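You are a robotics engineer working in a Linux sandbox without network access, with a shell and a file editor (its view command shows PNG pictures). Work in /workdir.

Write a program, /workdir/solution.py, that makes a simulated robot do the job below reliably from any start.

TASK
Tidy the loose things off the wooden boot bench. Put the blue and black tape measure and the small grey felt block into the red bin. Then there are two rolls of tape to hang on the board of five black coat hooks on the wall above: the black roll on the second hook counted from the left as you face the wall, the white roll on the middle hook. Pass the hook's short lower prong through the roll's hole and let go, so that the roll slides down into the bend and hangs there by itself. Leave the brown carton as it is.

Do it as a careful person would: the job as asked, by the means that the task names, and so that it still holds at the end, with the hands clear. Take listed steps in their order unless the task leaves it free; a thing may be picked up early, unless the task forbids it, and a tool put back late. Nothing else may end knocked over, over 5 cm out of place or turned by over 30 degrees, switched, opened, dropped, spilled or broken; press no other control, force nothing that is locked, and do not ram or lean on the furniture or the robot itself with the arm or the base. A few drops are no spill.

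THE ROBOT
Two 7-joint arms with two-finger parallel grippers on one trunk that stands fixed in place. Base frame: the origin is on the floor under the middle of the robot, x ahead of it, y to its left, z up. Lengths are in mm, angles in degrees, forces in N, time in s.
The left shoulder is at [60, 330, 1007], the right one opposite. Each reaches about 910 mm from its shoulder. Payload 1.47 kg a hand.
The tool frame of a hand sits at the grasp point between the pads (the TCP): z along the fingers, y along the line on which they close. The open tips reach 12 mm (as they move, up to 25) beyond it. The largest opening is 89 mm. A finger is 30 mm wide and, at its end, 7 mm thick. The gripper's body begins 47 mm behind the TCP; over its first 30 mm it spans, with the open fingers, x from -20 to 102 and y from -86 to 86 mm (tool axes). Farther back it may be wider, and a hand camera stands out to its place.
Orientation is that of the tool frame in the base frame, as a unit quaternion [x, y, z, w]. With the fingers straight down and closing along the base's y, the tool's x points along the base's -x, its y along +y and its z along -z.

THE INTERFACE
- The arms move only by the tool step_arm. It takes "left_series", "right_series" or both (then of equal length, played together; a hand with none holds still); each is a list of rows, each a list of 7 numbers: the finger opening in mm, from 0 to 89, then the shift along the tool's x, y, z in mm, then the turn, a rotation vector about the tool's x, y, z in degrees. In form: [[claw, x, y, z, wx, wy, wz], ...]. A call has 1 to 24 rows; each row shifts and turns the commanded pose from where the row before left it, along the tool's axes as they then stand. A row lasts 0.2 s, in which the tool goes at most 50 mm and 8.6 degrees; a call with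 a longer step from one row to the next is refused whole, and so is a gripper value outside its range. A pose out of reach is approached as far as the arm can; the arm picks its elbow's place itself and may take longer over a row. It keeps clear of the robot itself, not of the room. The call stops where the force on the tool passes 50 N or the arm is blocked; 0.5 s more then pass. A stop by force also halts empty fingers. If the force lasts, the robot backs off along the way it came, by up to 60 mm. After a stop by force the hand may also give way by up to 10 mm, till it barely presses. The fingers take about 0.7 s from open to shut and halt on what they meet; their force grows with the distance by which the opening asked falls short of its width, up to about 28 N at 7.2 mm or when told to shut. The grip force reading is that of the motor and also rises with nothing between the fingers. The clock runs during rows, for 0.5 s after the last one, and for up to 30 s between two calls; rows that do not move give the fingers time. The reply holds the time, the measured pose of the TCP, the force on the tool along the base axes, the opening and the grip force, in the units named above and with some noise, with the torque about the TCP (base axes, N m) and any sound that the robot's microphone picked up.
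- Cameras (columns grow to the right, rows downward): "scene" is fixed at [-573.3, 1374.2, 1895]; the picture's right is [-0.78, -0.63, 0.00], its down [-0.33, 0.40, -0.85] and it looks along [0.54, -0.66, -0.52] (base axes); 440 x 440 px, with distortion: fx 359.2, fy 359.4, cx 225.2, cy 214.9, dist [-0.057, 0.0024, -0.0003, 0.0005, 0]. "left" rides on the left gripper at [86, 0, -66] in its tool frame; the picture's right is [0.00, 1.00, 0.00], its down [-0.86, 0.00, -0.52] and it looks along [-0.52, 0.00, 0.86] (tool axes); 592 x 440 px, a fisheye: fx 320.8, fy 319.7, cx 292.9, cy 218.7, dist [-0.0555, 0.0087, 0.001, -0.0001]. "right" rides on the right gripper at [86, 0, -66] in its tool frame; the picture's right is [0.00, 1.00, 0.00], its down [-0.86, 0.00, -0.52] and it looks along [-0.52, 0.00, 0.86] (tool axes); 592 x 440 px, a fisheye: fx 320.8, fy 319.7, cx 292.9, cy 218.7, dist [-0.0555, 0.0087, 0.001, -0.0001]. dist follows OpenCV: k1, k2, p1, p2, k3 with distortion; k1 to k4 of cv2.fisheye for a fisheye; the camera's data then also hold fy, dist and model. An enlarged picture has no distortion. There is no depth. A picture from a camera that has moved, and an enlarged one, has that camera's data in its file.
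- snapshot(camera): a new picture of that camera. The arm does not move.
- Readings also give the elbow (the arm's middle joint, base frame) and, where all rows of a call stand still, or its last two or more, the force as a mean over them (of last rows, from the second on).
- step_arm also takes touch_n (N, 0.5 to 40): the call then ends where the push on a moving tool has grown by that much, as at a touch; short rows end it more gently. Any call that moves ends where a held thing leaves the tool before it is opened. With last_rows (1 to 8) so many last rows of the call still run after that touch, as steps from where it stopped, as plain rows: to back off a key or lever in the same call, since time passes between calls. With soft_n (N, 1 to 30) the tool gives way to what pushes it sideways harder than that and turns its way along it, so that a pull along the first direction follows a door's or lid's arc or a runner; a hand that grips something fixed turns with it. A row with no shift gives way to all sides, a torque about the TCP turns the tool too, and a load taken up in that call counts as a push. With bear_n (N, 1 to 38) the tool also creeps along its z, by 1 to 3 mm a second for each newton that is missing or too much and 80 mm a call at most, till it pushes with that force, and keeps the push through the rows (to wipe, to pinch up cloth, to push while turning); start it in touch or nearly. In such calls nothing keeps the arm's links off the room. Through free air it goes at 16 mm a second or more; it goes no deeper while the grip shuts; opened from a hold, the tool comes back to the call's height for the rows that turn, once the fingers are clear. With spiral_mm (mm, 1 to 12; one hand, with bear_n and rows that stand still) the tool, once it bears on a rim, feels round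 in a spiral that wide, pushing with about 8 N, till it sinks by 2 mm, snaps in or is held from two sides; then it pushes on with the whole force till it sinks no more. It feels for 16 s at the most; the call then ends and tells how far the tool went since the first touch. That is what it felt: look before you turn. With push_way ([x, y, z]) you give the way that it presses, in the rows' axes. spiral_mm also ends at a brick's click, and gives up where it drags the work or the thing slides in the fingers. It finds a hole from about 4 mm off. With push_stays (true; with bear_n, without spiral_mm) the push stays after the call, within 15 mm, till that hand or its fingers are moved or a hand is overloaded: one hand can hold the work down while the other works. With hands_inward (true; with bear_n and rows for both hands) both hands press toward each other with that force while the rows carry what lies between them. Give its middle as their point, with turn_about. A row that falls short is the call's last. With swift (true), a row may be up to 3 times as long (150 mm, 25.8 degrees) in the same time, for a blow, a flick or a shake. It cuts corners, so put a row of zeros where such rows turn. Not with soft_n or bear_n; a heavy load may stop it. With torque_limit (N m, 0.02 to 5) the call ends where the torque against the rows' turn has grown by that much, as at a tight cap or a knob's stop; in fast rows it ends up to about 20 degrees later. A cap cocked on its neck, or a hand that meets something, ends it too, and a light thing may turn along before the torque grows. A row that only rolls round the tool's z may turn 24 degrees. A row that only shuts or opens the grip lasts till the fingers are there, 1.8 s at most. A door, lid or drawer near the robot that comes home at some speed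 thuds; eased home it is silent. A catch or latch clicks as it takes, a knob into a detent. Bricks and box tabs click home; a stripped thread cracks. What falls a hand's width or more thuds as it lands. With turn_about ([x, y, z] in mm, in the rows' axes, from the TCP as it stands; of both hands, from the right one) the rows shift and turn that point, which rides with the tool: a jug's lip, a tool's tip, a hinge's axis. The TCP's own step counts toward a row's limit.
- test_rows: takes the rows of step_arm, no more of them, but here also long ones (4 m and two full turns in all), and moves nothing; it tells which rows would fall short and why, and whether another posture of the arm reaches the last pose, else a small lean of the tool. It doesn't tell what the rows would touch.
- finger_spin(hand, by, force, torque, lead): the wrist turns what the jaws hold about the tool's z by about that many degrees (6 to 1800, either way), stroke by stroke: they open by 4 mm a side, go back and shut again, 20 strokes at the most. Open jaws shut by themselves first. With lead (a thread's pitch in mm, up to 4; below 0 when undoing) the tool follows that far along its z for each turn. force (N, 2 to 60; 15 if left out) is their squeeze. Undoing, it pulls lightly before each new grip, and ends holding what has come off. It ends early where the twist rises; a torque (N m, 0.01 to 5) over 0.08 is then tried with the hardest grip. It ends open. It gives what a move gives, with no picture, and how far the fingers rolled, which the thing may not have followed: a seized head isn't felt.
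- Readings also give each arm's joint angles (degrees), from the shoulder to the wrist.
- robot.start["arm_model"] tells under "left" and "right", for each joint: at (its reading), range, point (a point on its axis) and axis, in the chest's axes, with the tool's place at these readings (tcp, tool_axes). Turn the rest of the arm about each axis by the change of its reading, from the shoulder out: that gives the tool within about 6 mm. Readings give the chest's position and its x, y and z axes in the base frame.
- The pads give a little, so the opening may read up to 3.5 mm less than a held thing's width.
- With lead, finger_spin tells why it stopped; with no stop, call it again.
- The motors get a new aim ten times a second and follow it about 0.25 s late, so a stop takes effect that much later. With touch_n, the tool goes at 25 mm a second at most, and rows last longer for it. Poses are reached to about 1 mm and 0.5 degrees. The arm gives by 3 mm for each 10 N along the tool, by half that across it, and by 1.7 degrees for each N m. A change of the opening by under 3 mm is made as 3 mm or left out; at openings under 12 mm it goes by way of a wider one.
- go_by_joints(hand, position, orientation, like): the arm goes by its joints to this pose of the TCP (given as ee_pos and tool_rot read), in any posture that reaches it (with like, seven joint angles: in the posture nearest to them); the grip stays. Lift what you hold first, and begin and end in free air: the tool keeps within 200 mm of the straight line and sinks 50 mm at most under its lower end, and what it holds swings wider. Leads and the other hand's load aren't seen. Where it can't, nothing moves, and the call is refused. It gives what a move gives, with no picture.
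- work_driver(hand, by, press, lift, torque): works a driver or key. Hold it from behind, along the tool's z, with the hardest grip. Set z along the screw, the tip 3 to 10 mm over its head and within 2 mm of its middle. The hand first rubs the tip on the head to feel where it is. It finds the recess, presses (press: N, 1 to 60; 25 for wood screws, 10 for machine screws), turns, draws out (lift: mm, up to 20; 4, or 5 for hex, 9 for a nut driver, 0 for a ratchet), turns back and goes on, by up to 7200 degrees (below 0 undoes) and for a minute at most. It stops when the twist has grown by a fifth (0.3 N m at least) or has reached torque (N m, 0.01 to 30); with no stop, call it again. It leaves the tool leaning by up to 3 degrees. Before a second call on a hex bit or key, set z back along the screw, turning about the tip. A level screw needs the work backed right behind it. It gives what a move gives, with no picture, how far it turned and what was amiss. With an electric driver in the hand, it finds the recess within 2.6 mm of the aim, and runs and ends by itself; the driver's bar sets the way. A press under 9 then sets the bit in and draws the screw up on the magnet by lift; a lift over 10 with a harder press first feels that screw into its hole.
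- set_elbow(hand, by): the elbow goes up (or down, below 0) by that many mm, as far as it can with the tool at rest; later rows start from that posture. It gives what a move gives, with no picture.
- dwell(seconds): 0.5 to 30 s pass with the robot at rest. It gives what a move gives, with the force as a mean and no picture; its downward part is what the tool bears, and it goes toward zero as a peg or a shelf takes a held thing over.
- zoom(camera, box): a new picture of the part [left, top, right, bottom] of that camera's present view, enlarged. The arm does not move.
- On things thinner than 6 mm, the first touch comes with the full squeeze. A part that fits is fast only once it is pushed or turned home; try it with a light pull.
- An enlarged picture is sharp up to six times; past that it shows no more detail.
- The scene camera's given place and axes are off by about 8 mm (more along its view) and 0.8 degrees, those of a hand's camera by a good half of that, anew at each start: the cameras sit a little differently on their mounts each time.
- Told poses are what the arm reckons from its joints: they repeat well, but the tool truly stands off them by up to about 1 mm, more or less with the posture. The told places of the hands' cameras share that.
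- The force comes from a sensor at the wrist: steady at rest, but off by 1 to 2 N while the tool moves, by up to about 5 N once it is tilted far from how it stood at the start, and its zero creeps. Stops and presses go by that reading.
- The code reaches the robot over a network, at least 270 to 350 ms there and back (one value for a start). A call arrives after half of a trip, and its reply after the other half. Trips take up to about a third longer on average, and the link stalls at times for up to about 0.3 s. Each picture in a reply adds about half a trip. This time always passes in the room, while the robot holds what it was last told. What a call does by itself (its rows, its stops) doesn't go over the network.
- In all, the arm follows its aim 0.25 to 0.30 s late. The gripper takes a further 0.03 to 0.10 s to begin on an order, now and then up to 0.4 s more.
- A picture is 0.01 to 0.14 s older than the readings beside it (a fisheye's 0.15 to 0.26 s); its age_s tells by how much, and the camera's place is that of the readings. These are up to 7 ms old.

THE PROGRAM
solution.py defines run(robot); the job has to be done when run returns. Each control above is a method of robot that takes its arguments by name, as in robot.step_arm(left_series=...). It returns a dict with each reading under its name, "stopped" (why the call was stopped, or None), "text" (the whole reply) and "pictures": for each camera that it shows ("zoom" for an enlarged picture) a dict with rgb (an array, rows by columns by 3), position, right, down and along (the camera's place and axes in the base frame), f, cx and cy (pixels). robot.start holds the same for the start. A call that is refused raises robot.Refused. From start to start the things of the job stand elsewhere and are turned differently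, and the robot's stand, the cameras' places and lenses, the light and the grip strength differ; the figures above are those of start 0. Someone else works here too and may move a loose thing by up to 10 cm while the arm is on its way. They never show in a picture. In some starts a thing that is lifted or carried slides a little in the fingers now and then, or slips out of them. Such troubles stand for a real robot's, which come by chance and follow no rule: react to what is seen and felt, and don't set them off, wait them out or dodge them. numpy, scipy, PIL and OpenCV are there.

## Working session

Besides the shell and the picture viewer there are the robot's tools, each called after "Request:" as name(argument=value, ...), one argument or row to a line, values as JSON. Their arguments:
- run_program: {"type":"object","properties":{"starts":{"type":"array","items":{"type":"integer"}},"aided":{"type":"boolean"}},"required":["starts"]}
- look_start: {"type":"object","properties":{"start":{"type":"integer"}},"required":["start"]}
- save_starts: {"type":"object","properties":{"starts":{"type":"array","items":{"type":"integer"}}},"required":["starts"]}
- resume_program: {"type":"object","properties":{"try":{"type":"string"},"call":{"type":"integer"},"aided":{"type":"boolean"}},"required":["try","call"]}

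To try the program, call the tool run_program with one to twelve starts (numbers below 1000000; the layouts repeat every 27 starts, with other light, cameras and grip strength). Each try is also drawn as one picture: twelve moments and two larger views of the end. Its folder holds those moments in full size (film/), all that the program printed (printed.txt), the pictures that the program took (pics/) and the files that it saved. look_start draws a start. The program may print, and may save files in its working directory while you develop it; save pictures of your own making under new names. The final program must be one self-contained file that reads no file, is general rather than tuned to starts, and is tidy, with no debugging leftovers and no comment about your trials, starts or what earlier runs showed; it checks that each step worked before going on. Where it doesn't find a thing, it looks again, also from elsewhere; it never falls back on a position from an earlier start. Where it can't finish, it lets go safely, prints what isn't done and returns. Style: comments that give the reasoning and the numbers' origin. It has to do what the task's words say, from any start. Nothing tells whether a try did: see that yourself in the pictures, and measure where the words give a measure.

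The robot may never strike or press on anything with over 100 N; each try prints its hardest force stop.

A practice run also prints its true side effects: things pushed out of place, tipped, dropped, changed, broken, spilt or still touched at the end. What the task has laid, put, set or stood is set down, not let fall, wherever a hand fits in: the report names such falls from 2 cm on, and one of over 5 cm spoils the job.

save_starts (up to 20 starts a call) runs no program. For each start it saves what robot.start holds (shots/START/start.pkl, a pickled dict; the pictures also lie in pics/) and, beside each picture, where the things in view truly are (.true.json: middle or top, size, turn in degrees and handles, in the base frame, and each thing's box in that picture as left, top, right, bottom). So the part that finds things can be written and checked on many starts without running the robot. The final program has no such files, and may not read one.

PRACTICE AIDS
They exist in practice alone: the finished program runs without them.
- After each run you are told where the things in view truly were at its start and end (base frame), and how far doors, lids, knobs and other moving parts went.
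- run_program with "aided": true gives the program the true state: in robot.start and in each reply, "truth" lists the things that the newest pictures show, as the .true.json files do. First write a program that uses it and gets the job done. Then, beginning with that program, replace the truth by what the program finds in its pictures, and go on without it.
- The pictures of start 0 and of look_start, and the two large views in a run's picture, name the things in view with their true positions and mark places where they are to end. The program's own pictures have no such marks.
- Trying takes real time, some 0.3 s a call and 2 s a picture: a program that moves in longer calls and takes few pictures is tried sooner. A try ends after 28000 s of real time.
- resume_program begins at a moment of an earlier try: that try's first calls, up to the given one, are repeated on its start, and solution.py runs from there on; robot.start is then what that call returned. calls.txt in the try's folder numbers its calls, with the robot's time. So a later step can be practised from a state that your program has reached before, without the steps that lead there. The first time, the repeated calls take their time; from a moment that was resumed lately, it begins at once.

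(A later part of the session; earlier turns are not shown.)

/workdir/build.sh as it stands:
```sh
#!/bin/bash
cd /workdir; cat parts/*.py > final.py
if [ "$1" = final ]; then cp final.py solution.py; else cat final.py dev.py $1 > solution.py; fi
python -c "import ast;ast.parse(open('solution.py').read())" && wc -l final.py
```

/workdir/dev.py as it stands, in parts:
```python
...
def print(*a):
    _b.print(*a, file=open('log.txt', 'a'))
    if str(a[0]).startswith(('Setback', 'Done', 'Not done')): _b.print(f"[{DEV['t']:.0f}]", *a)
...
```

Request:
run_program(
  starts=[1022,1011,2001,2002,2004,2006,2008,2010,2013,2016,2019,2023],
)

```text
start 1022: the program ran to its end; ended at 365 s after 208 calls; force stops 0; side effects: none; picture: runs/031_start1022/film.png
truly, at the start (base frame, mm): tape measure middle [458.0, 56.0, 493.0], turned -69.0 degrees; parts bin middle [468.0, -299.0, 490.0], turned 72.0 degrees; felt block middle [396.0, 172.0, 477.0], turned -166.0 degrees; tape roll middle [590.0, 450.0, 480.0], turned -90.0 degrees; second coat hooks hook top [645.0, 440.0, 1568.0], turned -90.0 degrees; tape roll middle [590.0, 310.0, 480.0], turned -90.0 degrees; third coat hooks hook top [645.0, 300.0, 1568.0], turned -90.0 degrees
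truly, at the end (base frame, mm): tape measure middle [524.0, -320.0, 480.0], turned -110.0 degrees; parts bin middle [466.0, -304.0, 490.0], turned 73.0 degrees; felt block middle [432.0, -290.0, 481.0], turned -167.0 degrees; tape roll middle [646.0, 440.0, 1498.0], turned -90.0 degrees; second coat hooks hook top [645.0, 440.0, 1568.0], turned -90.0 degrees; tape roll middle [645.0, 300.0, 1498.0], turned -90.0 degrees; third coat hooks hook top [645.0, 300.0, 1568.0], turned -90.0 degrees
[34] Setback: the tape measure slipped out of the fingers.
[365] Done.

start 1011: the program ran to its end; ended at 367 s after 201 calls; force stops 0; side effects: none; picture: runs/031_start1011/film.png
truly, at the start (base frame, mm): tape measure middle [607.0, 320.0, 493.0], turned -75.0 degrees; parts bin middle [509.0, 65.0, 490.0], turned 35.0 degrees; felt block middle [390.0, 519.0, 477.0], turned 139.0 degrees; tape roll middle [134.0, 700.0, 480.0], turned -45.0 degrees; second coat hooks hook top [180.0, 732.0, 1568.0], turned -45.0 degrees; tape roll middle [233.0, 601.0, 480.0], turned -45.0 degrees; third coat hooks hook top [279.0, 633.0, 1568.0], turned -45.0 degrees
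truly, at the end (base frame, mm): tape measure middle [510.0, 124.0, 497.0], turned -85.0 degrees; parts bin middle [509.0, 65.0, 490.0], turned 35.0 degrees; felt block middle [499.0, 28.0, 481.0], turned 125.0 degrees; tape roll middle [180.0, 731.0, 1498.0], turned -45.0 degrees; second coat hooks hook top [180.0, 732.0, 1568.0], turned -45.0 degrees; tape roll middle [279.0, 633.0, 1498.0], turned 46.0 degrees; third coat hooks hook top [279.0, 633.0, 1568.0], turned -45.0 degrees
[367] Done.

start 2001: the program ran to its end; ended at 343 s after 190 calls; force stops 0; side effects: none; picture: runs/031_start2001/film.png
truly, at the start (base frame, mm): tape measure middle [453.0, -124.0, 493.0], turned 53.0 degrees; parts bin middle [453.0, -433.0, 490.0], turned -118.0 degrees; felt block middle [643.0, -70.0, 477.0], turned -65.0 degrees; tape roll middle [590.0, 350.0, 480.0], turned -90.0 degrees; second coat hooks hook top [645.0, 340.0, 1568.0], turned -90.0 degrees; tape roll middle [590.0, 210.0, 480.0], turned -90.0 degrees; third coat hooks hook top [645.0, 200.0, 1568.0], turned -90.0 degrees
truly, at the end (base frame, mm): tape measure middle [493.0, -458.0, 497.0], turned 61.0 degrees; parts bin middle [453.0, -433.0, 490.0], turned -118.0 degrees; felt block middle [438.0, -409.0, 481.0], turned -74.0 degrees; tape roll middle [646.0, 338.0, 1498.0], turned -90.0 degrees; second coat hooks hook top [645.0, 340.0, 1568.0], turned -90.0 degrees; tape roll middle [644.0, 202.0, 1498.0], turned -91.0 degrees; third coat hooks hook top [645.0, 200.0, 1568.0], turned -90.0 degrees
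[343] Done.

start 2002: the program ran to its end; ended at 373 s after 207 calls; force stops 0; side effects: none; picture: runs/031_start2002/film.png
truly, at the start (base frame, mm): tape measure middle [368.0, -155.0, 493.0], turned 113.0 degrees; parts bin middle [468.0, -409.0, 490.0], turned -62.0 degrees; felt block middle [372.0, 31.0, 477.0], turned -96.0 degrees; tape roll middle [540.0, 400.0, 480.0], turned -90.0 degrees; second coat hooks hook top [595.0, 390.0, 1568.0], turned -90.0 degrees; tape roll middle [540.0, 260.0, 480.0], turned -90.0 degrees; third coat hooks hook top [595.0, 250.0, 1568.0], turned -90.0 degrees
truly, at the end (base frame, mm): tape measure middle [426.0, -431.0, 497.0], turned 118.0 degrees; parts bin middle [468.0, -409.0, 490.0], turned -62.0 degrees; felt block middle [500.0, -391.0, 481.0], turned -122.0 degrees; tape roll middle [595.0, 390.0, 1498.0], turned -90.0 degrees; second coat hooks hook top [595.0, 390.0, 1568.0], turned -90.0 degrees; tape roll middle [594.0, 250.0, 1498.0], turned -92.0 degrees; third coat hooks hook top [595.0, 250.0, 1568.0], turned -90.0 degrees
[32] Setback: the tape measure slipped out of the fingers.
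[373] Done.

start 2004: the program ran to its end; ended at 370 s after 205 calls; force stops 0; side effects: none; picture: runs/031_start2004/film.png
truly, at the start (base frame, mm): tape measure middle [569.0, -140.0, 493.0], turned 77.0 degrees; parts bin middle [554.0, -419.0, 490.0], turned 111.0 degrees; felt block middle [573.0, 96.0, 477.0], turned -82.0 degrees; tape roll middle [590.0, 350.0, 480.0], turned -90.0 degrees; second coat hooks hook top [645.0, 340.0, 1568.0], turned -90.0 degrees; tape roll middle [590.0, 210.0, 480.0], turned -90.0 degrees; third coat hooks hook top [645.0, 200.0, 1568.0], turned -90.0 degrees
truly, at the end (base frame, mm): tape measure middle [507.0, -434.0, 497.0], turned 67.0 degrees; parts bin middle [554.0, -419.0, 490.0], turned 111.0 degrees; felt block middle [580.0, -422.0, 481.0], turned -68.0 degrees; tape roll middle [645.0, 339.0, 1498.0], turned -90.0 degrees; second coat hooks hook top [645.0, 340.0, 1568.0], turned -90.0 degrees; tape roll middle [645.0, 201.0, 1498.0], turned -90.0 degrees; third coat hooks hook top [645.0, 200.0, 1568.0], turned -90.0 degrees
[69] Setback: the fingers shut to 0 mm on the felt block.
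[370] Done.

start 2006: the program ran to its end; ended at 357 s after 207 calls; force stops 0; side effects: none; picture: runs/031_start2006/film.png
truly, at the start (base frame, mm): tape measure middle [406.0, -22.0, 493.0], turned -68.0 degrees; parts bin middle [562.0, -342.0, 490.0], turned -38.0 degrees; felt block middle [566.0, 75.0, 477.0], turned -93.0 degrees; tape roll middle [590.0, 350.0, 480.0], turned -90.0 degrees; second coat hooks hook top [645.0, 340.0, 1568.0], turned -90.0 degrees; tape roll middle [590.0, 210.0, 480.0], turned -90.0 degrees; third coat hooks hook top [645.0, 200.0, 1568.0], turned -90.0 degrees
truly, at the end (base frame, mm): tape measure middle [533.0, -380.0, 497.0], turned -97.0 degrees; parts bin middle [562.0, -342.0, 490.0], turned -38.0 degrees; felt block middle [586.0, -312.0, 481.0], turned -112.0 degrees; tape roll middle [646.0, 340.0, 1498.0], turned -90.0 degrees; second coat hooks hook top [645.0, 340.0, 1568.0], turned -90.0 degrees; tape roll middle [646.0, 200.0, 1498.0], turned -90.0 degrees; third coat hooks hook top [645.0, 200.0, 1568.0], turned -90.0 degrees
[76] Setback: the felt block slipped out of the fingers.
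[357] Done.

start 2008: the program ran to its end; ended at 358 s after 199 calls; force stops 0; side effects: none; picture: runs/031_start2008/film.png
truly, at the start (base frame, mm): tape measure middle [371.0, 73.0, 493.0], turned 4.0 degrees; parts bin middle [617.0, -106.0, 490.0], turned 177.0 degrees; felt block middle [538.0, 76.0, 477.0], turned 158.0 degrees; tape roll middle [590.0, 400.0, 480.0], turned -90.0 degrees; second coat hooks hook top [645.0, 390.0, 1568.0], turned -90.0 degrees; tape roll middle [590.0, 260.0, 480.0], turned -90.0 degrees; third coat hooks hook top [645.0, 250.0, 1568.0], turned -90.0 degrees
truly, at the end (base frame, mm): tape measure middle [612.0, -70.0, 497.0], turned 0.0 degrees; parts bin middle [617.0, -106.0, 490.0], turned 177.0 degrees; felt block middle [614.0, -143.0, 481.0], turned 132.0 degrees; tape roll middle [646.0, 391.0, 1498.0], turned -90.0 degrees; second coat hooks hook top [645.0, 390.0, 1568.0], turned -90.0 degrees; tape roll middle [644.0, 250.0, 1498.0], turned -89.0 degrees; third coat hooks hook top [645.0, 250.0, 1568.0], turned -90.0 degrees
[358] Done.

start 2010: the program ran to its end; ended at 439 s after 249 calls; force stops 0; side effects: none; picture: runs/031_start2010/film.png
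truly, at the start (base frame, mm): tape measure middle [607.0, 320.0, 493.0], turned -75.0 degrees; parts bin middle [509.0, 65.0, 490.0], turned 35.0 degrees; felt block middle [390.0, 519.0, 477.0], turned 139.0 degrees; tape roll middle [134.0, 700.0, 480.0], turned -45.0 degrees; second coat hooks hook top [180.0, 732.0, 1568.0], turned -45.0 degrees; tape roll middle [233.0, 601.0, 480.0], turned -45.0 degrees; third coat hooks hook top [279.0, 633.0, 1568.0], turned -45.0 degrees
truly, at the end (base frame, mm): tape measure middle [542.0, 14.0, 497.0], turned -145.0 degrees; parts bin middle [509.0, 65.0, 490.0], turned 35.0 degrees; felt block middle [509.0, 65.0, 481.0], turned 126.0 degrees; tape roll middle [179.0, 731.0, 1498.0], turned -45.0 degrees; second coat hooks hook top [180.0, 732.0, 1568.0], turned -45.0 degrees; tape roll middle [278.0, 634.0, 1498.0], turned 32.0 degrees; third coat hooks hook top [279.0, 633.0, 1568.0], turned -45.0 degrees
[35] Setback: the tape measure slipped out of the fingers.
[118] Setback: the fingers shut to 0 mm on the felt block.
[439] Done.

start 2013: the program ran to its end; ended at 396 s after 222 calls; force stops 0; side effects: none; picture: runs/031_start2013/film.png
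truly, at the start (base frame, mm): tape measure middle [276.0, 444.0, 493.0], turned 140.0 degrees; parts bin middle [659.0, 160.0, 490.0], turned 158.0 degrees; felt block middle [443.0, 297.0, 477.0], turned 99.0 degrees; tape roll middle [170.0, 735.0, 480.0], turned -45.0 degrees; second coat hooks hook top [216.0, 767.0, 1568.0], turned -45.0 degrees; tape roll middle [269.0, 636.0, 480.0], turned -45.0 degrees; third coat hooks hook top [315.0, 668.0, 1568.0], turned -45.0 degrees
truly, at the end (base frame, mm): tape measure middle [641.0, 115.0, 497.0], turned 143.0 degrees; parts bin middle [659.0, 160.0, 490.0], turned 158.0 degrees; felt block middle [666.0, 182.0, 481.0], turned 83.0 degrees; tape roll middle [216.0, 768.0, 1498.0], turned -45.0 degrees; second coat hooks hook top [216.0, 767.0, 1568.0], turned -45.0 degrees; tape roll middle [315.0, 669.0, 1498.0], turned -33.0 degrees; third coat hooks hook top [315.0, 668.0, 1568.0], turned -45.0 degrees
[76] Setback: the fingers shut to 0 mm on the felt block.
[395] Done.

start 2016: the program ran to its end; ended at 384 s after 216 calls; force stops 0; side effects: none; picture: runs/031_start2016/film.png
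truly, at the start (base frame, mm): tape measure middle [533.0, -201.0, 493.0], turned 119.0 degrees; parts bin middle [529.0, -380.0, 490.0], turned 161.0 degrees; felt block middle [462.0, -53.0, 477.0], turned -158.0 degrees; tape roll middle [540.0, 300.0, 480.0], turned -90.0 degrees; second coat hooks hook top [595.0, 290.0, 1568.0], turned -90.0 degrees; tape roll middle [540.0, 160.0, 480.0], turned -90.0 degrees; third coat hooks hook top [595.0, 150.0, 1568.0], turned -90.0 degrees
truly, at the end (base frame, mm): tape measure middle [513.0, -424.0, 497.0], turned 100.0 degrees; parts bin middle [529.0, -380.0, 490.0], turned 161.0 degrees; felt block middle [554.0, -353.0, 481.0], turned -139.0 degrees; tape roll middle [595.0, 290.0, 1498.0], turned -90.0 degrees; second coat hooks hook top [595.0, 290.0, 1568.0], turned -90.0 degrees; tape roll middle [595.0, 151.0, 1498.0], turned -90.0 degrees; third coat hooks hook top [595.0, 150.0, 1568.0], turned -90.0 degrees
[73] Setback: the fingers shut to 0 mm on the felt block.
[384] Done.

start 2019: the program ran to its end; ended at 352 s after 201 calls; force stops 0; side effects: none; picture: runs/031_start2019/film.png
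truly, at the start (base frame, mm): tape measure middle [372.0, -139.0, 493.0], turned 157.0 degrees; parts bin middle [419.0, -349.0, 490.0], turned 113.0 degrees; felt block middle [592.0, -132.0, 477.0], turned -120.0 degrees; tape roll middle [540.0, 300.0, 480.0], turned -90.0 degrees; second coat hooks hook top [595.0, 290.0, 1568.0], turned -90.0 degrees; tape roll middle [540.0, 160.0, 480.0], turned -90.0 degrees; third coat hooks hook top [595.0, 150.0, 1568.0], turned -90.0 degrees
truly, at the end (base frame, mm): tape measure middle [375.0, -368.0, 497.0], turned 173.0 degrees; parts bin middle [419.0, -349.0, 490.0], turned 113.0 degrees; felt block middle [468.0, -332.0, 481.0], turned -98.0 degrees; tape roll middle [594.0, 290.0, 1498.0], turned -90.0 degrees; second coat hooks hook top [595.0, 290.0, 1568.0], turned -90.0 degrees; tape roll middle [595.0, 150.0, 1498.0], turned -90.0 degrees; third coat hooks hook top [595.0, 150.0, 1568.0], turned -90.0 degrees
[352] Done.

start 2023: the program ran to its end; ended at 518 s after 254 calls; force stops 0; side effects: none; picture: runs/031_start2023/film.png
truly, at the start (base frame, mm): tape measure middle [613.0, -24.0, 493.0], turned -164.0 degrees; parts bin middle [542.0, -333.0, 490.0], turned -64.0 degrees; felt block middle [444.0, 189.0, 477.0], turned 136.0 degrees; tape roll middle [590.0, 350.0, 480.0], turned -90.0 degrees; second coat hooks hook top [645.0, 340.0, 1568.0], turned -90.0 degrees; tape roll middle [590.0, 210.0, 480.0], turned -90.0 degrees; third coat hooks hook top [645.0, 200.0, 1568.0], turned -90.0 degrees
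truly, at the end (base frame, mm): tape measure middle [499.0, -354.0, 497.0], turned -153.0 degrees; parts bin middle [542.0, -333.0, 490.0], turned -64.0 degrees; felt block middle [583.0, -330.0, 481.0], turned 147.0 degrees; tape roll middle [644.0, 340.0, 1498.0], turned -90.0 degrees; second coat hooks hook top [645.0, 340.0, 1568.0], turned -90.0 degrees; tape roll middle [645.0, 201.0, 1498.0], turned -90.0 degrees; third coat hooks hook top [645.0, 200.0, 1568.0], turned -90.0 degrees
[40] Setback: the tape measure slipped out of the fingers.
[83] Setback: the tape measure slipped out of the fingers.
[172] Setback: the fingers shut to 0 mm on the felt block.
[518] Done.
```

```bash
cd /workdir && cat > solution.py <<'EOF'
def run(robot):
    print(robot.start.get("stopped"))
    print(robot.start.get("text", "")[:900])
EOF
grep -h -E "STOPPED|refused|track off|DRIVE|SOUND" runs/031*/log.txt | cut -c1-220 | sort | uniq -c | sort -rn | head -50
```

```text
      3    SOUND heard: thud
      1 [9s c3] DRIVE cut short left calls 2 [  82.  -22.  -55.  121.   17.   79. -128.] goal [  56.   62.  -51.  154.  113.   48. -136.]
      1 [77s c35] track off right [ 68.  51.  -9.  91.  86.  -9. -55.] [ 65.  38.  -8.  94. 104. -11. -66.] [ 51.  37.  10.  98.  82. -18. -51.]
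      1 [74s c34] track off right [ 45.  70. -12.  74.  51.  37. -99.] [ 59.  52.   4.  85.  98. -16. -76.] [ 68.  51.  -9.  91.  86.  -9. -55.]
      1 [74s c34] DRIVE cut short right calls 1 [ 68.  51.  -9.  91.  86.  -9. -55.] goal [ 51.  59.  16.  79. 117. -45. -75.]
      1 [59s c25] DRIVE cut short right calls 2 [ 17.  53.  41. 123.  40. -26.  -0.] goal [ 58.  66. -37.  92.  54.  42. 155.]
      1 [432s c194] track off left [ 20.  58.   8. 116.  39. -29. -18.] [-27. -34.  36. 120.  81.  70.  11.] [-15. -29.  30. 119.  76.  63.  13.]
      1 [405s c184] track off left [ 11. -36.  -9. 111. -17.  16.  12.] [  9.  11.  17. 136.   6.  -9.   4.] [ 15.  12.  19. 130.  59.  -8. -45.]
      1 [340s c196] DRIVE cut short left calls 2 [ 138.   22. -104.  103.   16.   37.   23.] goal [  99.  -57.  -32.   96.  -36.  131. -125.]
      1 [125s c57] DRIVE cut short right calls 2 [ 47.  48. -40. 120.  30.  39. -91.] goal [  62.  -41.  -29.   99.  -21.  117. -150.]
      1    STOPPED step_arm stopped in row 8 (right hand): the held thing left the tool; the commanded pose is now the measured one
      1    STOPPED step_arm stopped in row 7 (right hand): the held thing left the tool; the commanded pose is now the measured one
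      1    STOPPED step_arm stopped in row 6 (right hand): the held thing left the tool; the commanded pose is now the measured one
      1    STOPPED step_arm stopped in row 6 (left hand): the held thing left the tool; the commanded pose is now the measured one
      1    STOPPED step_arm stopped in row 4 (right hand): the held thing left the tool; the commanded pose is now the measured one
      1    STOPPED step_arm stopped in row 11 (right hand): the held thing left the tool; the commanded pose is now the measured one
```

Request:
resume_program(
  try="030_start1022",
  call=47,
)

```text
start 1022: the program ran to its end; ended at 99 s after 0 calls; force stops 0; side effects: none; picture: runs/032_start1022/film.png
truly, at the start (base frame, mm): tape measure middle [458.0, 56.0, 493.0], turned -69.0 degrees; parts bin middle [468.0, -299.0, 490.0], turned 72.0 degrees; felt block middle [396.0, 172.0, 477.0], turned -166.0 degrees; tape roll middle [590.0, 450.0, 480.0], turned -90.0 degrees; second coat hooks hook top [645.0, 440.0, 1568.0], turned -90.0 degrees; tape roll middle [590.0, 310.0, 480.0], turned -90.0 degrees; third coat hooks hook top [645.0, 300.0, 1568.0], turned -90.0 degrees
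truly, at the end (base frame, mm): tape measure middle [515.0, -317.0, 497.0], turned -63.0 degrees; parts bin middle [468.0, -299.0, 490.0], turned 72.0 degrees; felt block middle [426.0, -284.0, 481.0], turned -167.0 degrees; tape roll middle [590.0, 450.0, 480.0], turned -90.0 degrees; second coat hooks hook top [645.0, 440.0, 1568.0], turned -90.0 degrees; tape roll middle [590.0, 310.0, 480.0], turned -90.0 degrees; third coat hooks hook top [645.0, 300.0, 1568.0], turned -90.0 degrees
None
time: 99.2
left_ee_pos: [326.9, 330.2, 1229.8]
left_tool_rot: [-0.001, 1.0, 0.0, 0.0]
left_contact_force: [0.1, -0.4, 0.1]
left_moment: [0.05, 0.02, 0.0]
left_gripper_width: 88.9
left_gripper_force: 0.0
left_joint angles: [87.0, -51.2, -32.7, 97.0, -30.9, 125.1, -133.8]
left_elbow: [77.8, 532.0, 1225.1]
right_ee_pos: [431.4, -287.0, 600.1]
right_tool_rot: [0.994, 0.106, -0.001, 0.0]
right_contact_force: [-0.2, -0.2, -0.2]
right_moment: [0.02, -0.03, 0.0]
right_gripper_width: 0.0
right_gripper_force: 22.9
right_joint angles: [71.9, 66.8, -50.9, 131.8, 97.4, 46.0, -66.8]
right_elbow: [186.1, -74.0, 1091.9]
right joints allow a turn about the tool's z of: [240.0, -110.0]
chest position: [-0.1, -0.1, 1007.0]
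chest axes: [[1.0, 0.0, 0.0], [0.0, 1.0, 0.0], [0.0, 0.0, 1.0]]
```

Request:
resume_program(
  try="030_start1022",
  call=53,
)

```text
start 1022: the program ran to its end; ended at 108 s after 0 calls; force stops 0; side effects: none; picture: runs/033_start1022/film.png
truly, at the start (base frame, mm): tape measure middle [458.0, 56.0, 493.0], turned -69.0 degrees; parts bin middle [468.0, -299.0, 490.0], turned 72.0 degrees; felt block middle [396.0, 172.0, 477.0], turned -166.0 degrees; tape roll middle [590.0, 450.0, 480.0], turned -90.0 degrees; second coat hooks hook top [645.0, 440.0, 1568.0], turned -90.0 degrees; tape roll middle [590.0, 310.0, 480.0], turned -90.0 degrees; third coat hooks hook top [645.0, 300.0, 1568.0], turned -90.0 degrees
truly, at the end (base frame, mm): tape measure middle [515.0, -317.0, 497.0], turned -63.0 degrees; parts bin middle [468.0, -299.0, 490.0], turned 72.0 degrees; felt block middle [426.0, -284.0, 481.0], turned -167.0 degrees; tape roll middle [590.0, 450.0, 480.0], turned -90.0 degrees; second coat hooks hook top [645.0, 440.0, 1568.0], turned -90.0 degrees; tape roll middle [590.0, 310.0, 480.0], turned -90.0 degrees; third coat hooks hook top [645.0, 300.0, 1568.0], turned -90.0 degrees
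None
time: 108.0
left_ee_pos: [326.9, 330.2, 1229.8]
left_tool_rot: [-0.001, 1.0, 0.0, 0.0]
left_contact_force: [-0.6, -0.4, -0.2]
left_mean force: [-0.51, -0.41, -0.17]
left_moment: [0.07, -0.08, -0.01]
left_gripper_width: 88.9
left_gripper_force: 0.1
left_joint angles: [87.0, -51.2, -32.7, 97.0, -30.9, 125.1, -133.8]
left_elbow: [77.8, 532.0, 1225.1]
right_ee_pos: [472.3, -287.9, 720.1]
right_tool_rot: [0.965, 0.001, 0.26, -0.002]
right_contact_force: [0.4, -0.6, 0.4]
right_mean force: [0.4, -0.56, 0.49]
right_moment: [0.08, 0.08, 0.04]
right_gripper_width: 72.0
right_gripper_force: 0.2
right_joint angles: [93.8, 62.1, -66.8, 147.5, 129.5, 39.7, -74.5]
right_elbow: [90.0, -59.0, 1125.9]
right joints allow a turn about the tool's z of: [330.0, -130.0]
chest position: [-0.1, -0.1, 1007.0]
chest axes: [[1.0, 0.0, 0.0], [0.0, 1.0, 0.0], [0.0, 0.0, 1.0]]
```

Request:
resume_program(
  try="030_start1022",
  call=54,
)

```text
start 1022: the program ran to its end; ended at 112 s after 0 calls; force stops 0; side effects: none; picture: runs/034_start1022/film.png
truly, at the start (base frame, mm): tape measure middle [458.0, 56.0, 493.0], turned -69.0 degrees; parts bin middle [468.0, -299.0, 490.0], turned 72.0 degrees; felt block middle [396.0, 172.0, 477.0], turned -166.0 degrees; tape roll middle [590.0, 450.0, 480.0], turned -90.0 degrees; second coat hooks hook top [645.0, 440.0, 1568.0], turned -90.0 degrees; tape roll middle [590.0, 310.0, 480.0], turned -90.0 degrees; third coat hooks hook top [645.0, 300.0, 1568.0], turned -90.0 degrees
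truly, at the end (base frame, mm): tape measure middle [515.0, -317.0, 497.0], turned -63.0 degrees; parts bin middle [468.0, -299.0, 490.0], turned 72.0 degrees; felt block middle [426.0, -284.0, 481.0], turned -167.0 degrees; tape roll middle [590.0, 450.0, 480.0], turned -90.0 degrees; second coat hooks hook top [645.0, 440.0, 1568.0], turned -90.0 degrees; tape roll middle [590.0, 310.0, 480.0], turned -90.0 degrees; third coat hooks hook top [645.0, 300.0, 1568.0], turned -90.0 degrees
None
time: 111.4
left_ee_pos: [327.0, 330.3, 1229.7]
left_tool_rot: [-0.001, 1.0, 0.0, 0.0]
left_contact_force: [0.0, -0.3, -0.2]
left_moment: [0.06, 0.0, -0.01]
left_gripper_width: 88.9
left_gripper_force: 0.0
left_joint angles: [87.0, -51.2, -32.6, 97.0, -30.9, 125.1, -133.8]
left_elbow: [77.8, 532.0, 1225.1]
right_ee_pos: [451.9, -285.8, 670.8]
right_tool_rot: [0.785, -0.589, 0.194, 0.001]
right_contact_force: [-0.4, -0.3, 0.0]
right_moment: [0.05, -0.02, 0.02]
right_gripper_width: 72.0
right_gripper_force: 0.0
right_joint angles: [62.4, 44.3, -31.6, 134.9, 110.2, -0.2, 3.2]
right_elbow: [194.1, -133.0, 1184.9]
right joints allow a turn about the tool's z of: [250.0, -210.0]
chest position: [-0.0, -0.1, 1007.0]
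chest axes: [[1.0, 0.0, -0.0001], [0.0, 1.0, 0.0], [0.0001, 0.0, 1.0]]
```

Request:
resume_program(
  try="030_start1022",
  call=56,
)

```text
start 1022: the program ran to its end; ended at 116 s after 0 calls; force stops 0; side effects: none; picture: runs/035_start1022/film.png
truly, at the start (base frame, mm): tape measure middle [458.0, 56.0, 493.0], turned -69.0 degrees; parts bin middle [468.0, -299.0, 490.0], turned 72.0 degrees; felt block middle [396.0, 172.0, 477.0], turned -166.0 degrees; tape roll middle [590.0, 450.0, 480.0], turned -90.0 degrees; second coat hooks hook top [645.0, 440.0, 1568.0], turned -90.0 degrees; tape roll middle [590.0, 310.0, 480.0], turned -90.0 degrees; third coat hooks hook top [645.0, 300.0, 1568.0], turned -90.0 degrees
truly, at the end (base frame, mm): tape measure middle [515.0, -317.0, 497.0], turned -63.0 degrees; parts bin middle [468.0, -299.0, 490.0], turned 72.0 degrees; felt block middle [426.0, -284.0, 481.0], turned -167.0 degrees; tape roll middle [590.0, 450.0, 480.0], turned -90.0 degrees; second coat hooks hook top [645.0, 440.0, 1568.0], turned -90.0 degrees; tape roll middle [590.0, 310.0, 480.0], turned -90.0 degrees; third coat hooks hook top [645.0, 300.0, 1568.0], turned -90.0 degrees
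None
time: 116.3
left_ee_pos: [326.9, 330.3, 1229.7]
left_tool_rot: [-0.001, 1.0, 0.0, 0.0]
left_contact_force: [0.0, -0.3, 0.0]
left_moment: [0.05, 0.0, -0.01]
left_gripper_width: 88.9
left_gripper_force: 0.0
left_joint angles: [87.0, -51.2, -32.7, 97.0, -30.9, 125.1, -133.8]
left_elbow: [77.8, 532.0, 1225.1]
right_ee_pos: [423.5, -282.6, 605.7]
right_tool_rot: [-0.111, 0.994, -0.002, -0.001]
right_contact_force: [0.0, 0.2, 0.1]
right_moment: [-0.03, -0.01, 0.0]
right_gripper_width: 72.0
right_gripper_force: 0.0
right_joint angles: [65.2, 57.3, -43.5, 133.4, 92.5, 35.2, 112.3]
right_elbow: [205.1, -103.0, 1132.9]
right joints allow a turn about the tool's z of: [60.0, -290.0]
chest position: [-0.1, -0.1, 1007.0]
chest axes: [[1.0, 0.0, 0.0], [0.0, 1.0, 0.0], [0.0, 0.0, 1.0]]
```

Request:
resume_program(
  try="030_start1022",
  call=66,
)

```text
start 1022: the program ran to its end; ended at 134 s after 0 calls; force stops 0; side effects: felt block is still touched; picture: runs/036_start1022/film.png
truly, at the start (base frame, mm): tape measure middle [458.0, 56.0, 493.0], turned -69.0 degrees; parts bin middle [468.0, -299.0, 490.0], turned 72.0 degrees; felt block middle [396.0, 172.0, 477.0], turned -166.0 degrees; tape roll middle [590.0, 450.0, 480.0], turned -90.0 degrees; second coat hooks hook top [645.0, 440.0, 1568.0], turned -90.0 degrees; tape roll middle [590.0, 310.0, 480.0], turned -90.0 degrees; third coat hooks hook top [645.0, 300.0, 1568.0], turned -90.0 degrees
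truly, at the end (base frame, mm): tape measure middle [515.0, -317.0, 497.0], turned -63.0 degrees; parts bin middle [468.0, -299.0, 490.0], turned 72.0 degrees; felt block middle [438.0, -288.0, 589.0], turned -168.0 degrees; tape roll middle [590.0, 450.0, 480.0], turned -90.0 degrees; second coat hooks hook top [645.0, 440.0, 1568.0], turned -90.0 degrees; tape roll middle [590.0, 310.0, 480.0], turned -90.0 degrees; third coat hooks hook top [645.0, 300.0, 1568.0], turned -90.0 degrees
None
time: 133.4
left_ee_pos: [327.0, 330.2, 1229.8]
left_tool_rot: [-0.001, 1.0, 0.0, 0.0]
left_contact_force: [-0.3, 0.0, -0.2]
left_moment: [0.0, -0.04, -0.01]
left_gripper_width: 88.9
left_gripper_force: 0.0
left_joint angles: [87.0, -51.2, -32.7, 97.0, -30.9, 125.1, -133.8]
left_elbow: [77.8, 532.0, 1225.1]
right_ee_pos: [434.9, -288.6, 605.8]
right_tool_rot: [-0.101, 0.995, 0.0, 0.0]
right_contact_force: [-0.3, 0.1, -0.7]
right_moment: [-0.01, -0.05, 0.0]
right_gripper_width: 49.9
right_gripper_force: 27.4
right_joint angles: [63.3, 58.0, -43.9, 131.7, 91.1, 36.0, 113.3]
right_elbow: [213.1, -106.0, 1129.9]
right joints allow a turn about the tool's z of: [60.0, -290.0]
chest position: [-0.1, -0.1, 1007.0]
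chest axes: [[1.0, 0.0, -0.0001], [0.0, 1.0, 0.0], [0.0001, 0.0, 1.0]]
```

Request:
resume_program(
  try="030_start1022",
  call=46,
)

```text
start 1022: the program ran to its end; ended at 98 s after 0 calls; force stops 0; side effects: none; picture: runs/037_start1022/film.png
truly, at the start (base frame, mm): tape measure middle [458.0, 56.0, 493.0], turned -69.0 degrees; parts bin middle [468.0, -299.0, 490.0], turned 72.0 degrees; felt block middle [396.0, 172.0, 477.0], turned -166.0 degrees; tape roll middle [590.0, 450.0, 480.0], turned -90.0 degrees; second coat hooks hook top [645.0, 440.0, 1568.0], turned -90.0 degrees; tape roll middle [590.0, 310.0, 480.0], turned -90.0 degrees; third coat hooks hook top [645.0, 300.0, 1568.0], turned -90.0 degrees
truly, at the end (base frame, mm): tape measure middle [515.0, -317.0, 497.0], turned -63.0 degrees; parts bin middle [468.0, -299.0, 490.0], turned 72.0 degrees; felt block middle [426.0, -284.0, 481.0], turned -167.0 degrees; tape roll middle [590.0, 450.0, 480.0], turned -90.0 degrees; second coat hooks hook top [645.0, 440.0, 1568.0], turned -90.0 degrees; tape roll middle [590.0, 310.0, 480.0], turned -90.0 degrees; third coat hooks hook top [645.0, 300.0, 1568.0], turned -90.0 degrees
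stopped in row 2 (right hand): the held thing left the tool; the commanded pose is now the measured one
time: 97.8
left_ee_pos: [327.0, 330.2, 1229.8]
left_tool_rot: [-0.001, 1.0, 0.0, 0.0]
left_contact_force: [0.1, -0.2, 0.1]
left_moment: [0.03, 0.02, 0.0]
left_gripper_width: 88.9
left_gripper_force: 0.0
left_joint angles: [87.0, -51.2, -32.7, 97.0, -30.9, 125.1, -133.8]
left_elbow: [77.8, 532.0, 1225.1]
right_ee_pos: [431.7, -287.4, 557.2]
right_tool_rot: [0.994, 0.105, 0.0, 0.0]
right_contact_force: [0.0, 0.0, 0.0]
right_moment: [0.0, 0.0, 0.0]
right_gripper_width: 0.0
right_gripper_force: 22.9
right_joint angles: [69.1, 73.4, -46.5, 126.9, 103.5, 45.7, -68.7]
right_elbow: [199.1, -72.0, 1055.9]
right joints allow a turn about the tool's z of: [240.0, -110.0]
chest position: [-0.1, -0.1, 1007.0]
chest axes: [[1.0, 0.0, 0.0], [0.0, 1.0, 0.0], [0.0, 0.0, 1.0]]
stopped in row 2 (right hand): the held thing left the tool; the commanded pose is now the measured one
```

Request:
resume_program(
  try="030_start1022",
  call=44,
)

```text
start 1022: the program ran to its end; ended at 95 s after 0 calls; force stops 0; side effects: felt block is still touched; picture: runs/038_start1022/film.png
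truly, at the start (base frame, mm): tape measure middle [458.0, 56.0, 493.0], turned -69.0 degrees; parts bin middle [468.0, -299.0, 490.0], turned 72.0 degrees; felt block middle [396.0, 172.0, 477.0], turned -166.0 degrees; tape roll middle [590.0, 450.0, 480.0], turned -90.0 degrees; second coat hooks hook top [645.0, 440.0, 1568.0], turned -90.0 degrees; tape roll middle [590.0, 310.0, 480.0], turned -90.0 degrees; third coat hooks hook top [645.0, 300.0, 1568.0], turned -90.0 degrees
truly, at the end (base frame, mm): tape measure middle [515.0, -317.0, 497.0], turned -63.0 degrees; parts bin middle [468.0, -299.0, 490.0], turned 72.0 degrees; felt block middle [426.0, -284.0, 481.0], turned -167.0 degrees; tape roll middle [590.0, 450.0, 480.0], turned -90.0 degrees; second coat hooks hook top [645.0, 440.0, 1568.0], turned -90.0 degrees; tape roll middle [590.0, 310.0, 480.0], turned -90.0 degrees; third coat hooks hook top [645.0, 300.0, 1568.0], turned -90.0 degrees
stopped in row 5 (right hand): the held thing left the tool; the commanded pose is now the measured one
time: 95.2
left_ee_pos: [326.9, 330.3, 1229.8]
left_tool_rot: [-0.001, 1.0, 0.0, 0.0]
left_contact_force: [0.2, -0.3, 0.0]
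left_moment: [0.04, 0.04, -0.01]
left_gripper_width: 88.9
left_gripper_force: 0.0
left_joint angles: [87.0, -51.2, -32.7, 97.0, -30.9, 125.1, -133.8]
left_elbow: [77.8, 532.0, 1225.1]
right_ee_pos: [431.7, -287.3, 523.5]
right_tool_rot: [0.994, 0.105, -0.001, -0.001]
right_contact_force: [-0.6, 0.4, 1.3]
right_moment: [-0.03, -0.05, 0.0]
right_gripper_width: 0.0
right_gripper_force: 22.7
right_joint angles: [67.3, 78.5, -43.7, 122.5, 107.4, 45.3, -69.6]
right_elbow: [207.1, -72.0, 1027.9]
right joints allow a turn about the tool's z of: [250.0, -120.0]
chest position: [-0.1, -0.1, 1007.0]
chest axes: [[1.0, 0.0, 0.0], [0.0, 1.0, 0.0], [0.0, 0.0, 1.0]]
stopped in row 5 (right hand): the held thing left the tool; the commanded pose is now the measured one
```

```bash
cd /workdir && ./build.sh final && for s in 2004 2010 2013 2016 2023; do echo "== $s"; grep -B9 -A7 "shut to 0" runs/031_start$s/log.txt | grep -E "look|plan|feel|Setback|SEARCH" | cut -c1-230; done; echo; sed -n 1,40p runs/031_start1022/log.txt | cut -c1-200
```

```text
1651 final.py
== 2004
[23s c11] look#3 wall 700.3 0.2 
[28s c14] look#4 wall 698.9 0.2  red bin@[ 550. -418.  460.]
[39s c19] feel True off [-0.1 -0.2 11.5] F [-0.4  0.1 -3. ]
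[42s c22] look#5 wall 699.2 0.1  red bin@[ 553. -418.  460.] tape measure@[ 503. -434.  464.]
[42s c22] plan felt block right at [571.5  96.3 490.8] lean 20 yaw 96 open 72 cost 12 held [-7.7 -0.  30. ] tests 0 cpu 9
[56s c28] look#6 wall 701.5 0.1  white roll@[588. 210. 460.] felt block@[571.  96. 460.]
[65s c30] feel False off [ 0.8 -0.5 -0. ] F [-1.1  0.7 -1.1]
Setback: the fingers shut to 0 mm on the felt block.
[71s c33] SEARCH felt block
[82s c40] look#7 wall 700.5 0.0  white roll@[588. 214. 460.] felt block@[496. 141. 460.]
[82s c40] plan felt block right at [497.9 129.6 489.1] lean 10 yaw 99 open 72 cost 16 held [ 6.8 -0.  30.8] tests 0 cpu 21
== 2010
[68s c30] look#5 wall 702.9 45.0 
[75s c35] look#6 wall 704.1 45.0  red bin@[509.  64. 460.]
[88s c41] feel True off [-1.1 -0.5 12.3] F [-0.8  0.2 -2.6]
[91s c44] look#7 wall 704.1 45.0  red bin@[509.  64. 460.] tape measure@[543.  14. 464.]
[91s c44] plan felt block left at [389.7 518.2 486.7] lean 20 yaw -176 open 89.0 cost 37 held [ 7.7  0.  25.6] tests 0 cpu 14
[103s c49] look#8 wall 701.7 44.9  white roll@[232. 603. 460.] felt block@[390. 519. 460.]
[115s c53] feel False off [1.  0.9 0.9] F [-0.5 -0.3  0.2]
Setback: the fingers shut to 0 mm on the felt block.
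[120s c56] SEARCH felt block
== 2013
[38s c18] look#4 wall 749.2 45.1  red bin@[657. 158. 460.]
[51s c24] feel True off [ 1.   0.  13.2] F [-0.2  0.  -2.8]
[54s c27] look#5 wall 749.4 45.1  red bin@[658. 158. 460.] tape measure@[638. 114. 464.] felt block@[436. 300. 460.]
[54s c27] plan felt block left at [436.  300.4 486.7] lean 0 yaw -127 open 72 cost 0 held [-0.   0.  26.7] tests 0 cpu 10
[63s c31] look#6 wall 753.1 45.1  felt block@[442. 296. 460.]
[63s c31] plan felt block left at [442.1 296.2 486.7] lean 0 yaw -127 open 72 cost 0 held [-0.   0.  26.7] tests 0 cpu 11
[73s c35] feel False off [-0.3  0.4 -0.8] F [ 0.  -0.2  0. ]
Setback: the fingers shut to 0 mm on the felt block.
[79s c38] SEARCH felt block
[89s c44] look#7 wall 748.8 45.1  red bin@[658. 158. 460.] tape measure@[638. 114. 464.] felt block@[407. 228. 460.]
[89s c44] plan felt block left at [407.3 228.3 486.7] lean 0 yaw 51 open 72 cost 0 held [ 0.  -0.  26.7] tests 0 cpu 15
[106s c52] look#8 wall 748.8 45.1  red bin@[658. 158. 460.] felt block@[409. 230. 460.]
[118s c56] feel False off [-0.4  1.   0.1] F [ 0.3 -0.8 -0.6]
== 2016
[23s c11] look#3 wall 654.2 0.0  red bin@[ 531. -384.  460.]
[29s c15] look#4 wall 653.2 0.0  red bin@[ 529. -383.  460.]
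[41s c21] feel True off [-0.3  0.9 12.2] F [ 0.1 -0.3 -2.6]
[44s c24] look#5 wall 653.3 0.0  red bin@[ 529. -382.  460.] tape measure@[ 513. -428.  464.]
[44s c24] plan felt block right at [465.5 -49.4 486.7] lean 0 yaw 21 open 72 cost 0 held [ 0.  -0.  26.7] tests 0 cpu 14
[61s c29] look#6 wall 651.2 0.0  red bin@[ 529. -382.  460.] white roll@[544. 166. 460.] felt block@[461. -54. 460.]
[70s c31] feel False off [ 0.9 -0.  -0.1] F [ 0.  -0.1  0. ]
Setback: the fingers shut to 0 mm on the felt block.
[75s c34] SEARCH felt block
[82s c40] look#7 wall 650.3 0.1  white roll@[538. 159. 460.] felt block@[533. -62. 460.]
[82s c40] plan felt block right at [532.  -62.1 489.1] lean 10 yaw -158 open 72 cost 6 held [ 3.6  0.  29. ] tests 0 cpu 20
[99s c47] look#8 wall 654.8 0.0  white roll@[542. 163. 460.] felt block@[537. -60. 460.]
[109s c51] feel False off [-0.7  0.1  0.3] F [0.1 0.  0.2]
== 2023
[114s c50] look#8 wall 699.1 0.1  red bin@[ 539. -333.  460.] white roll@[590. 211. 460.] felt block@[441. 187. 460.]
[122s c54] look#9 wall 697.8 0.1  red bin@[ 539. -333.  460.]
[134s c59] feel True off [ 0.3 -1.2 15.1] F [-0.4  0.1 -2.4]
[137s c62] look#10 wall 698.2 0.1  red bin@[ 541. -332.  460.] tape measure@[ 494. -356.  464.]
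[137s c62] plan felt block right at [440.2 186.7 484.8] lean 10 yaw 46 open 89.0 cost 31 held [-3.6 -0.  24.6] tests 0 cpu 26
[157s c66] look#11 wall 699.4 0.1  white roll@[588. 209. 460.] felt block@[442. 187. 460.]
[168s c70] feel False off [-1.1 -0.   0.5] F [-0.1  0.2  0.5]
Setback: the fingers shut to 0 mm on the felt block.
[174s c73] SEARCH felt block
[200s c83] look#12 wall 703.1 0.0  black roll@[591. 352. 460.] white roll@[591. 212. 460.] felt block@[410. 127. 460.]
[200s c83] plan felt block right at [409.7 127.5 486.7] lean 0 yaw 135 open 72 cost 0 held [ 0.  -0.  26.7] tests 0 cpu 42

[0s c0] look#1 wall 704.7 0.1 
[0s c0] look#1 wall 701.7 0.1 
[0s c0] plan tape measure right at [462.5  55.4 504.1] lean 0 yaw -64 open 54 cost 0 held [ 0.  -0.  44.1] tests 0 cpu 3
[16s c5] travel right True [462.  55. 619.] calls 4 [ 76.  62. -34.  98.  53.  38.  75.] margin 104 links 193@14 hand 71 slack 56 cpu 1.3
[16s c6] look#2 wall 703.4 0.1  white roll@[591. 314. 460.] tape measure@[458.  57. 460.] felt block@[394. 175. 460.]
[24s c8] feel False off [0.4 0.5 0.5] F [-0.1  0.1  0.2]
[28s c10] taken, width 32.0 [ 76.  61. -34.  99.  54.  38.  79.]
[28s c11] look#3 wall 702.4 0.1  white roll@[591. 314. 460.]
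   STOPPED step_arm stopped in row 11 (right hand): the held thing left the tool; the commanded pose is now the measured one
   SOUND heard: thud
Setback: the tape measure slipped out of the fingers.
[34s c13] SEARCH tape measure
[42s c18] travel right True [ 473. -238.  720.] calls 5 [100.  62. -65. 145. 126.  34. -65.] margin 63 links 242@1 hand 159 slack 36 cpu 1.0
[44s c20] look#4 wall 702.1 0.0  red bin@[ 466. -303.  460.] tape measure@[ 479. -189.  460.]
[44s c20] plan tape measure right at [ 478.8 -189.2  504.1] lean 0 yaw -107 open 54 cost 0 held [-0.   0.  44.1] tests 0 cpu 8
[54s c24] travel right True [ 479. -189.  619.] calls 3 [ 81.  71. -57. 122.  89.  52.  72.] margin 101 links 175@14 hand 72 slack 47 cpu 0.3
[54s c25] look#5 wall 702.4 0.0  red bin@[ 466. -303.  460.] tape measure@[ 461. -185.  460.]
[54s c25] plan tape measure right at [ 460.8 -184.6  497.2] lean 0 yaw -111 open 89.0 cost 25 held [ 0.   0.  37.2] tests 0 cpu 10
[64s c28] feel False off [ 0.5  0.2 -0.2] F [-0.2  0.2 -0.1]
[68s c30] taken, width 72.3 [ 83.  70. -55. 124.  92.  51.  75.]
[68s c31] look#6 wall 702.2 -0.0  red bin@[ 466. -303.  460.]
[75s c34] travel right True [ 523. -320.  616.] calls 3 [ 59.  70. -55. 117.  86.  50. 147.] margin 74 links 132@14 hand 47 slack 28 cpu 0.2
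[75s c35] look#7 wall 702.0 -0.0  red bin@[ 466. -303.  460.]
[86s c41] feel True off [-0.9 -0.4 40.6] F [-0.5  0.  -2.7]
[89s c44] look#8 wall 701.6 0.0  red bin@[ 466. -303.  460.] tape measure@[ 523. -320.  464.]
[89s c44] plan felt block right at [394.3 175.2 486.7] lean 0 yaw 12 open 72 cost 0 held [ 0.  -0.  26.7] tests 0 cpu 16
[106s c49] travel right True [394. 175. 602.] calls 4 [ 74.  65. -20.  85.  32.  36.  26.] margin 93 links 249@15 hand 84 slack 53 cpu 1.0
[106s c50] look#9 wall 701.6 0.0  felt block@[395. 173. 460.]
[117s c53] feel False off [ 0.7 -0.7  0.3] F [-0.1  0.1  0.2]
[121s c55] taken, width 49.9 [ 73.  65. -20.  86.  31.  35.  24.]
[121s c56] look#10 wall 701.6 0.0 
[127s c58] travel right True [ 431. -292.  606.] calls 2 [ 16.  41.  -2. 138.  44.   2. -42.] margin 107 links 222@14 hand 51 slack 43 cpu 0.3
[127s c59] look#11 wall 701.6 0.0  red bin@[ 466. -303.  460.] tape measure@[ 523. -320.  464.]
[140s c65] feel True off [-0.1  0.7 15. ] F [0.  0.3 0. ]
[143s c68] look#12 wall 701.6 0.0  red bin@[ 466. -303.  460.] tape measure@[ 523. -320.  464.] felt block@[ 431. -289.  464.]
[151s c70] travel right True [ 327. -330. 1229.] calls 2 [  53.  -38.  -26.  100.  -18.  114. -155.] margin 52 links 67@6 hand 214 slack 20 cpu 0.2
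[159s c73] travel left True [ 372.  322. 1380.] calls 5 [ 20. -59.   2. 160.  31. -41. -32.] margin 56 links 346@5 hand 208 slack 22 cpu 0.6
[159s c74] rack [ 99.  98.  99. 100.  99.] moved [1.7 0.  5.5]
[159s c74] plan black roll left at [588.1 492.7 492.8] lean 30 yaw 0 open 50.0 cost 0 held [-14.2  43.   29.7] tests 0 cpu 25
[173s c79] travel left True [588. 493. 608.] calls 4 [-35.  58.  13. 120.  -8. -24. -22.] margin 93 links 164@15 hand 43 slack 60 cpu 1.3
```

```bash
cd /workdir && cmp solution.py final_030.py && cmp solution.py runs/030_start1001/solution.py && echo same
```

```text
same
```

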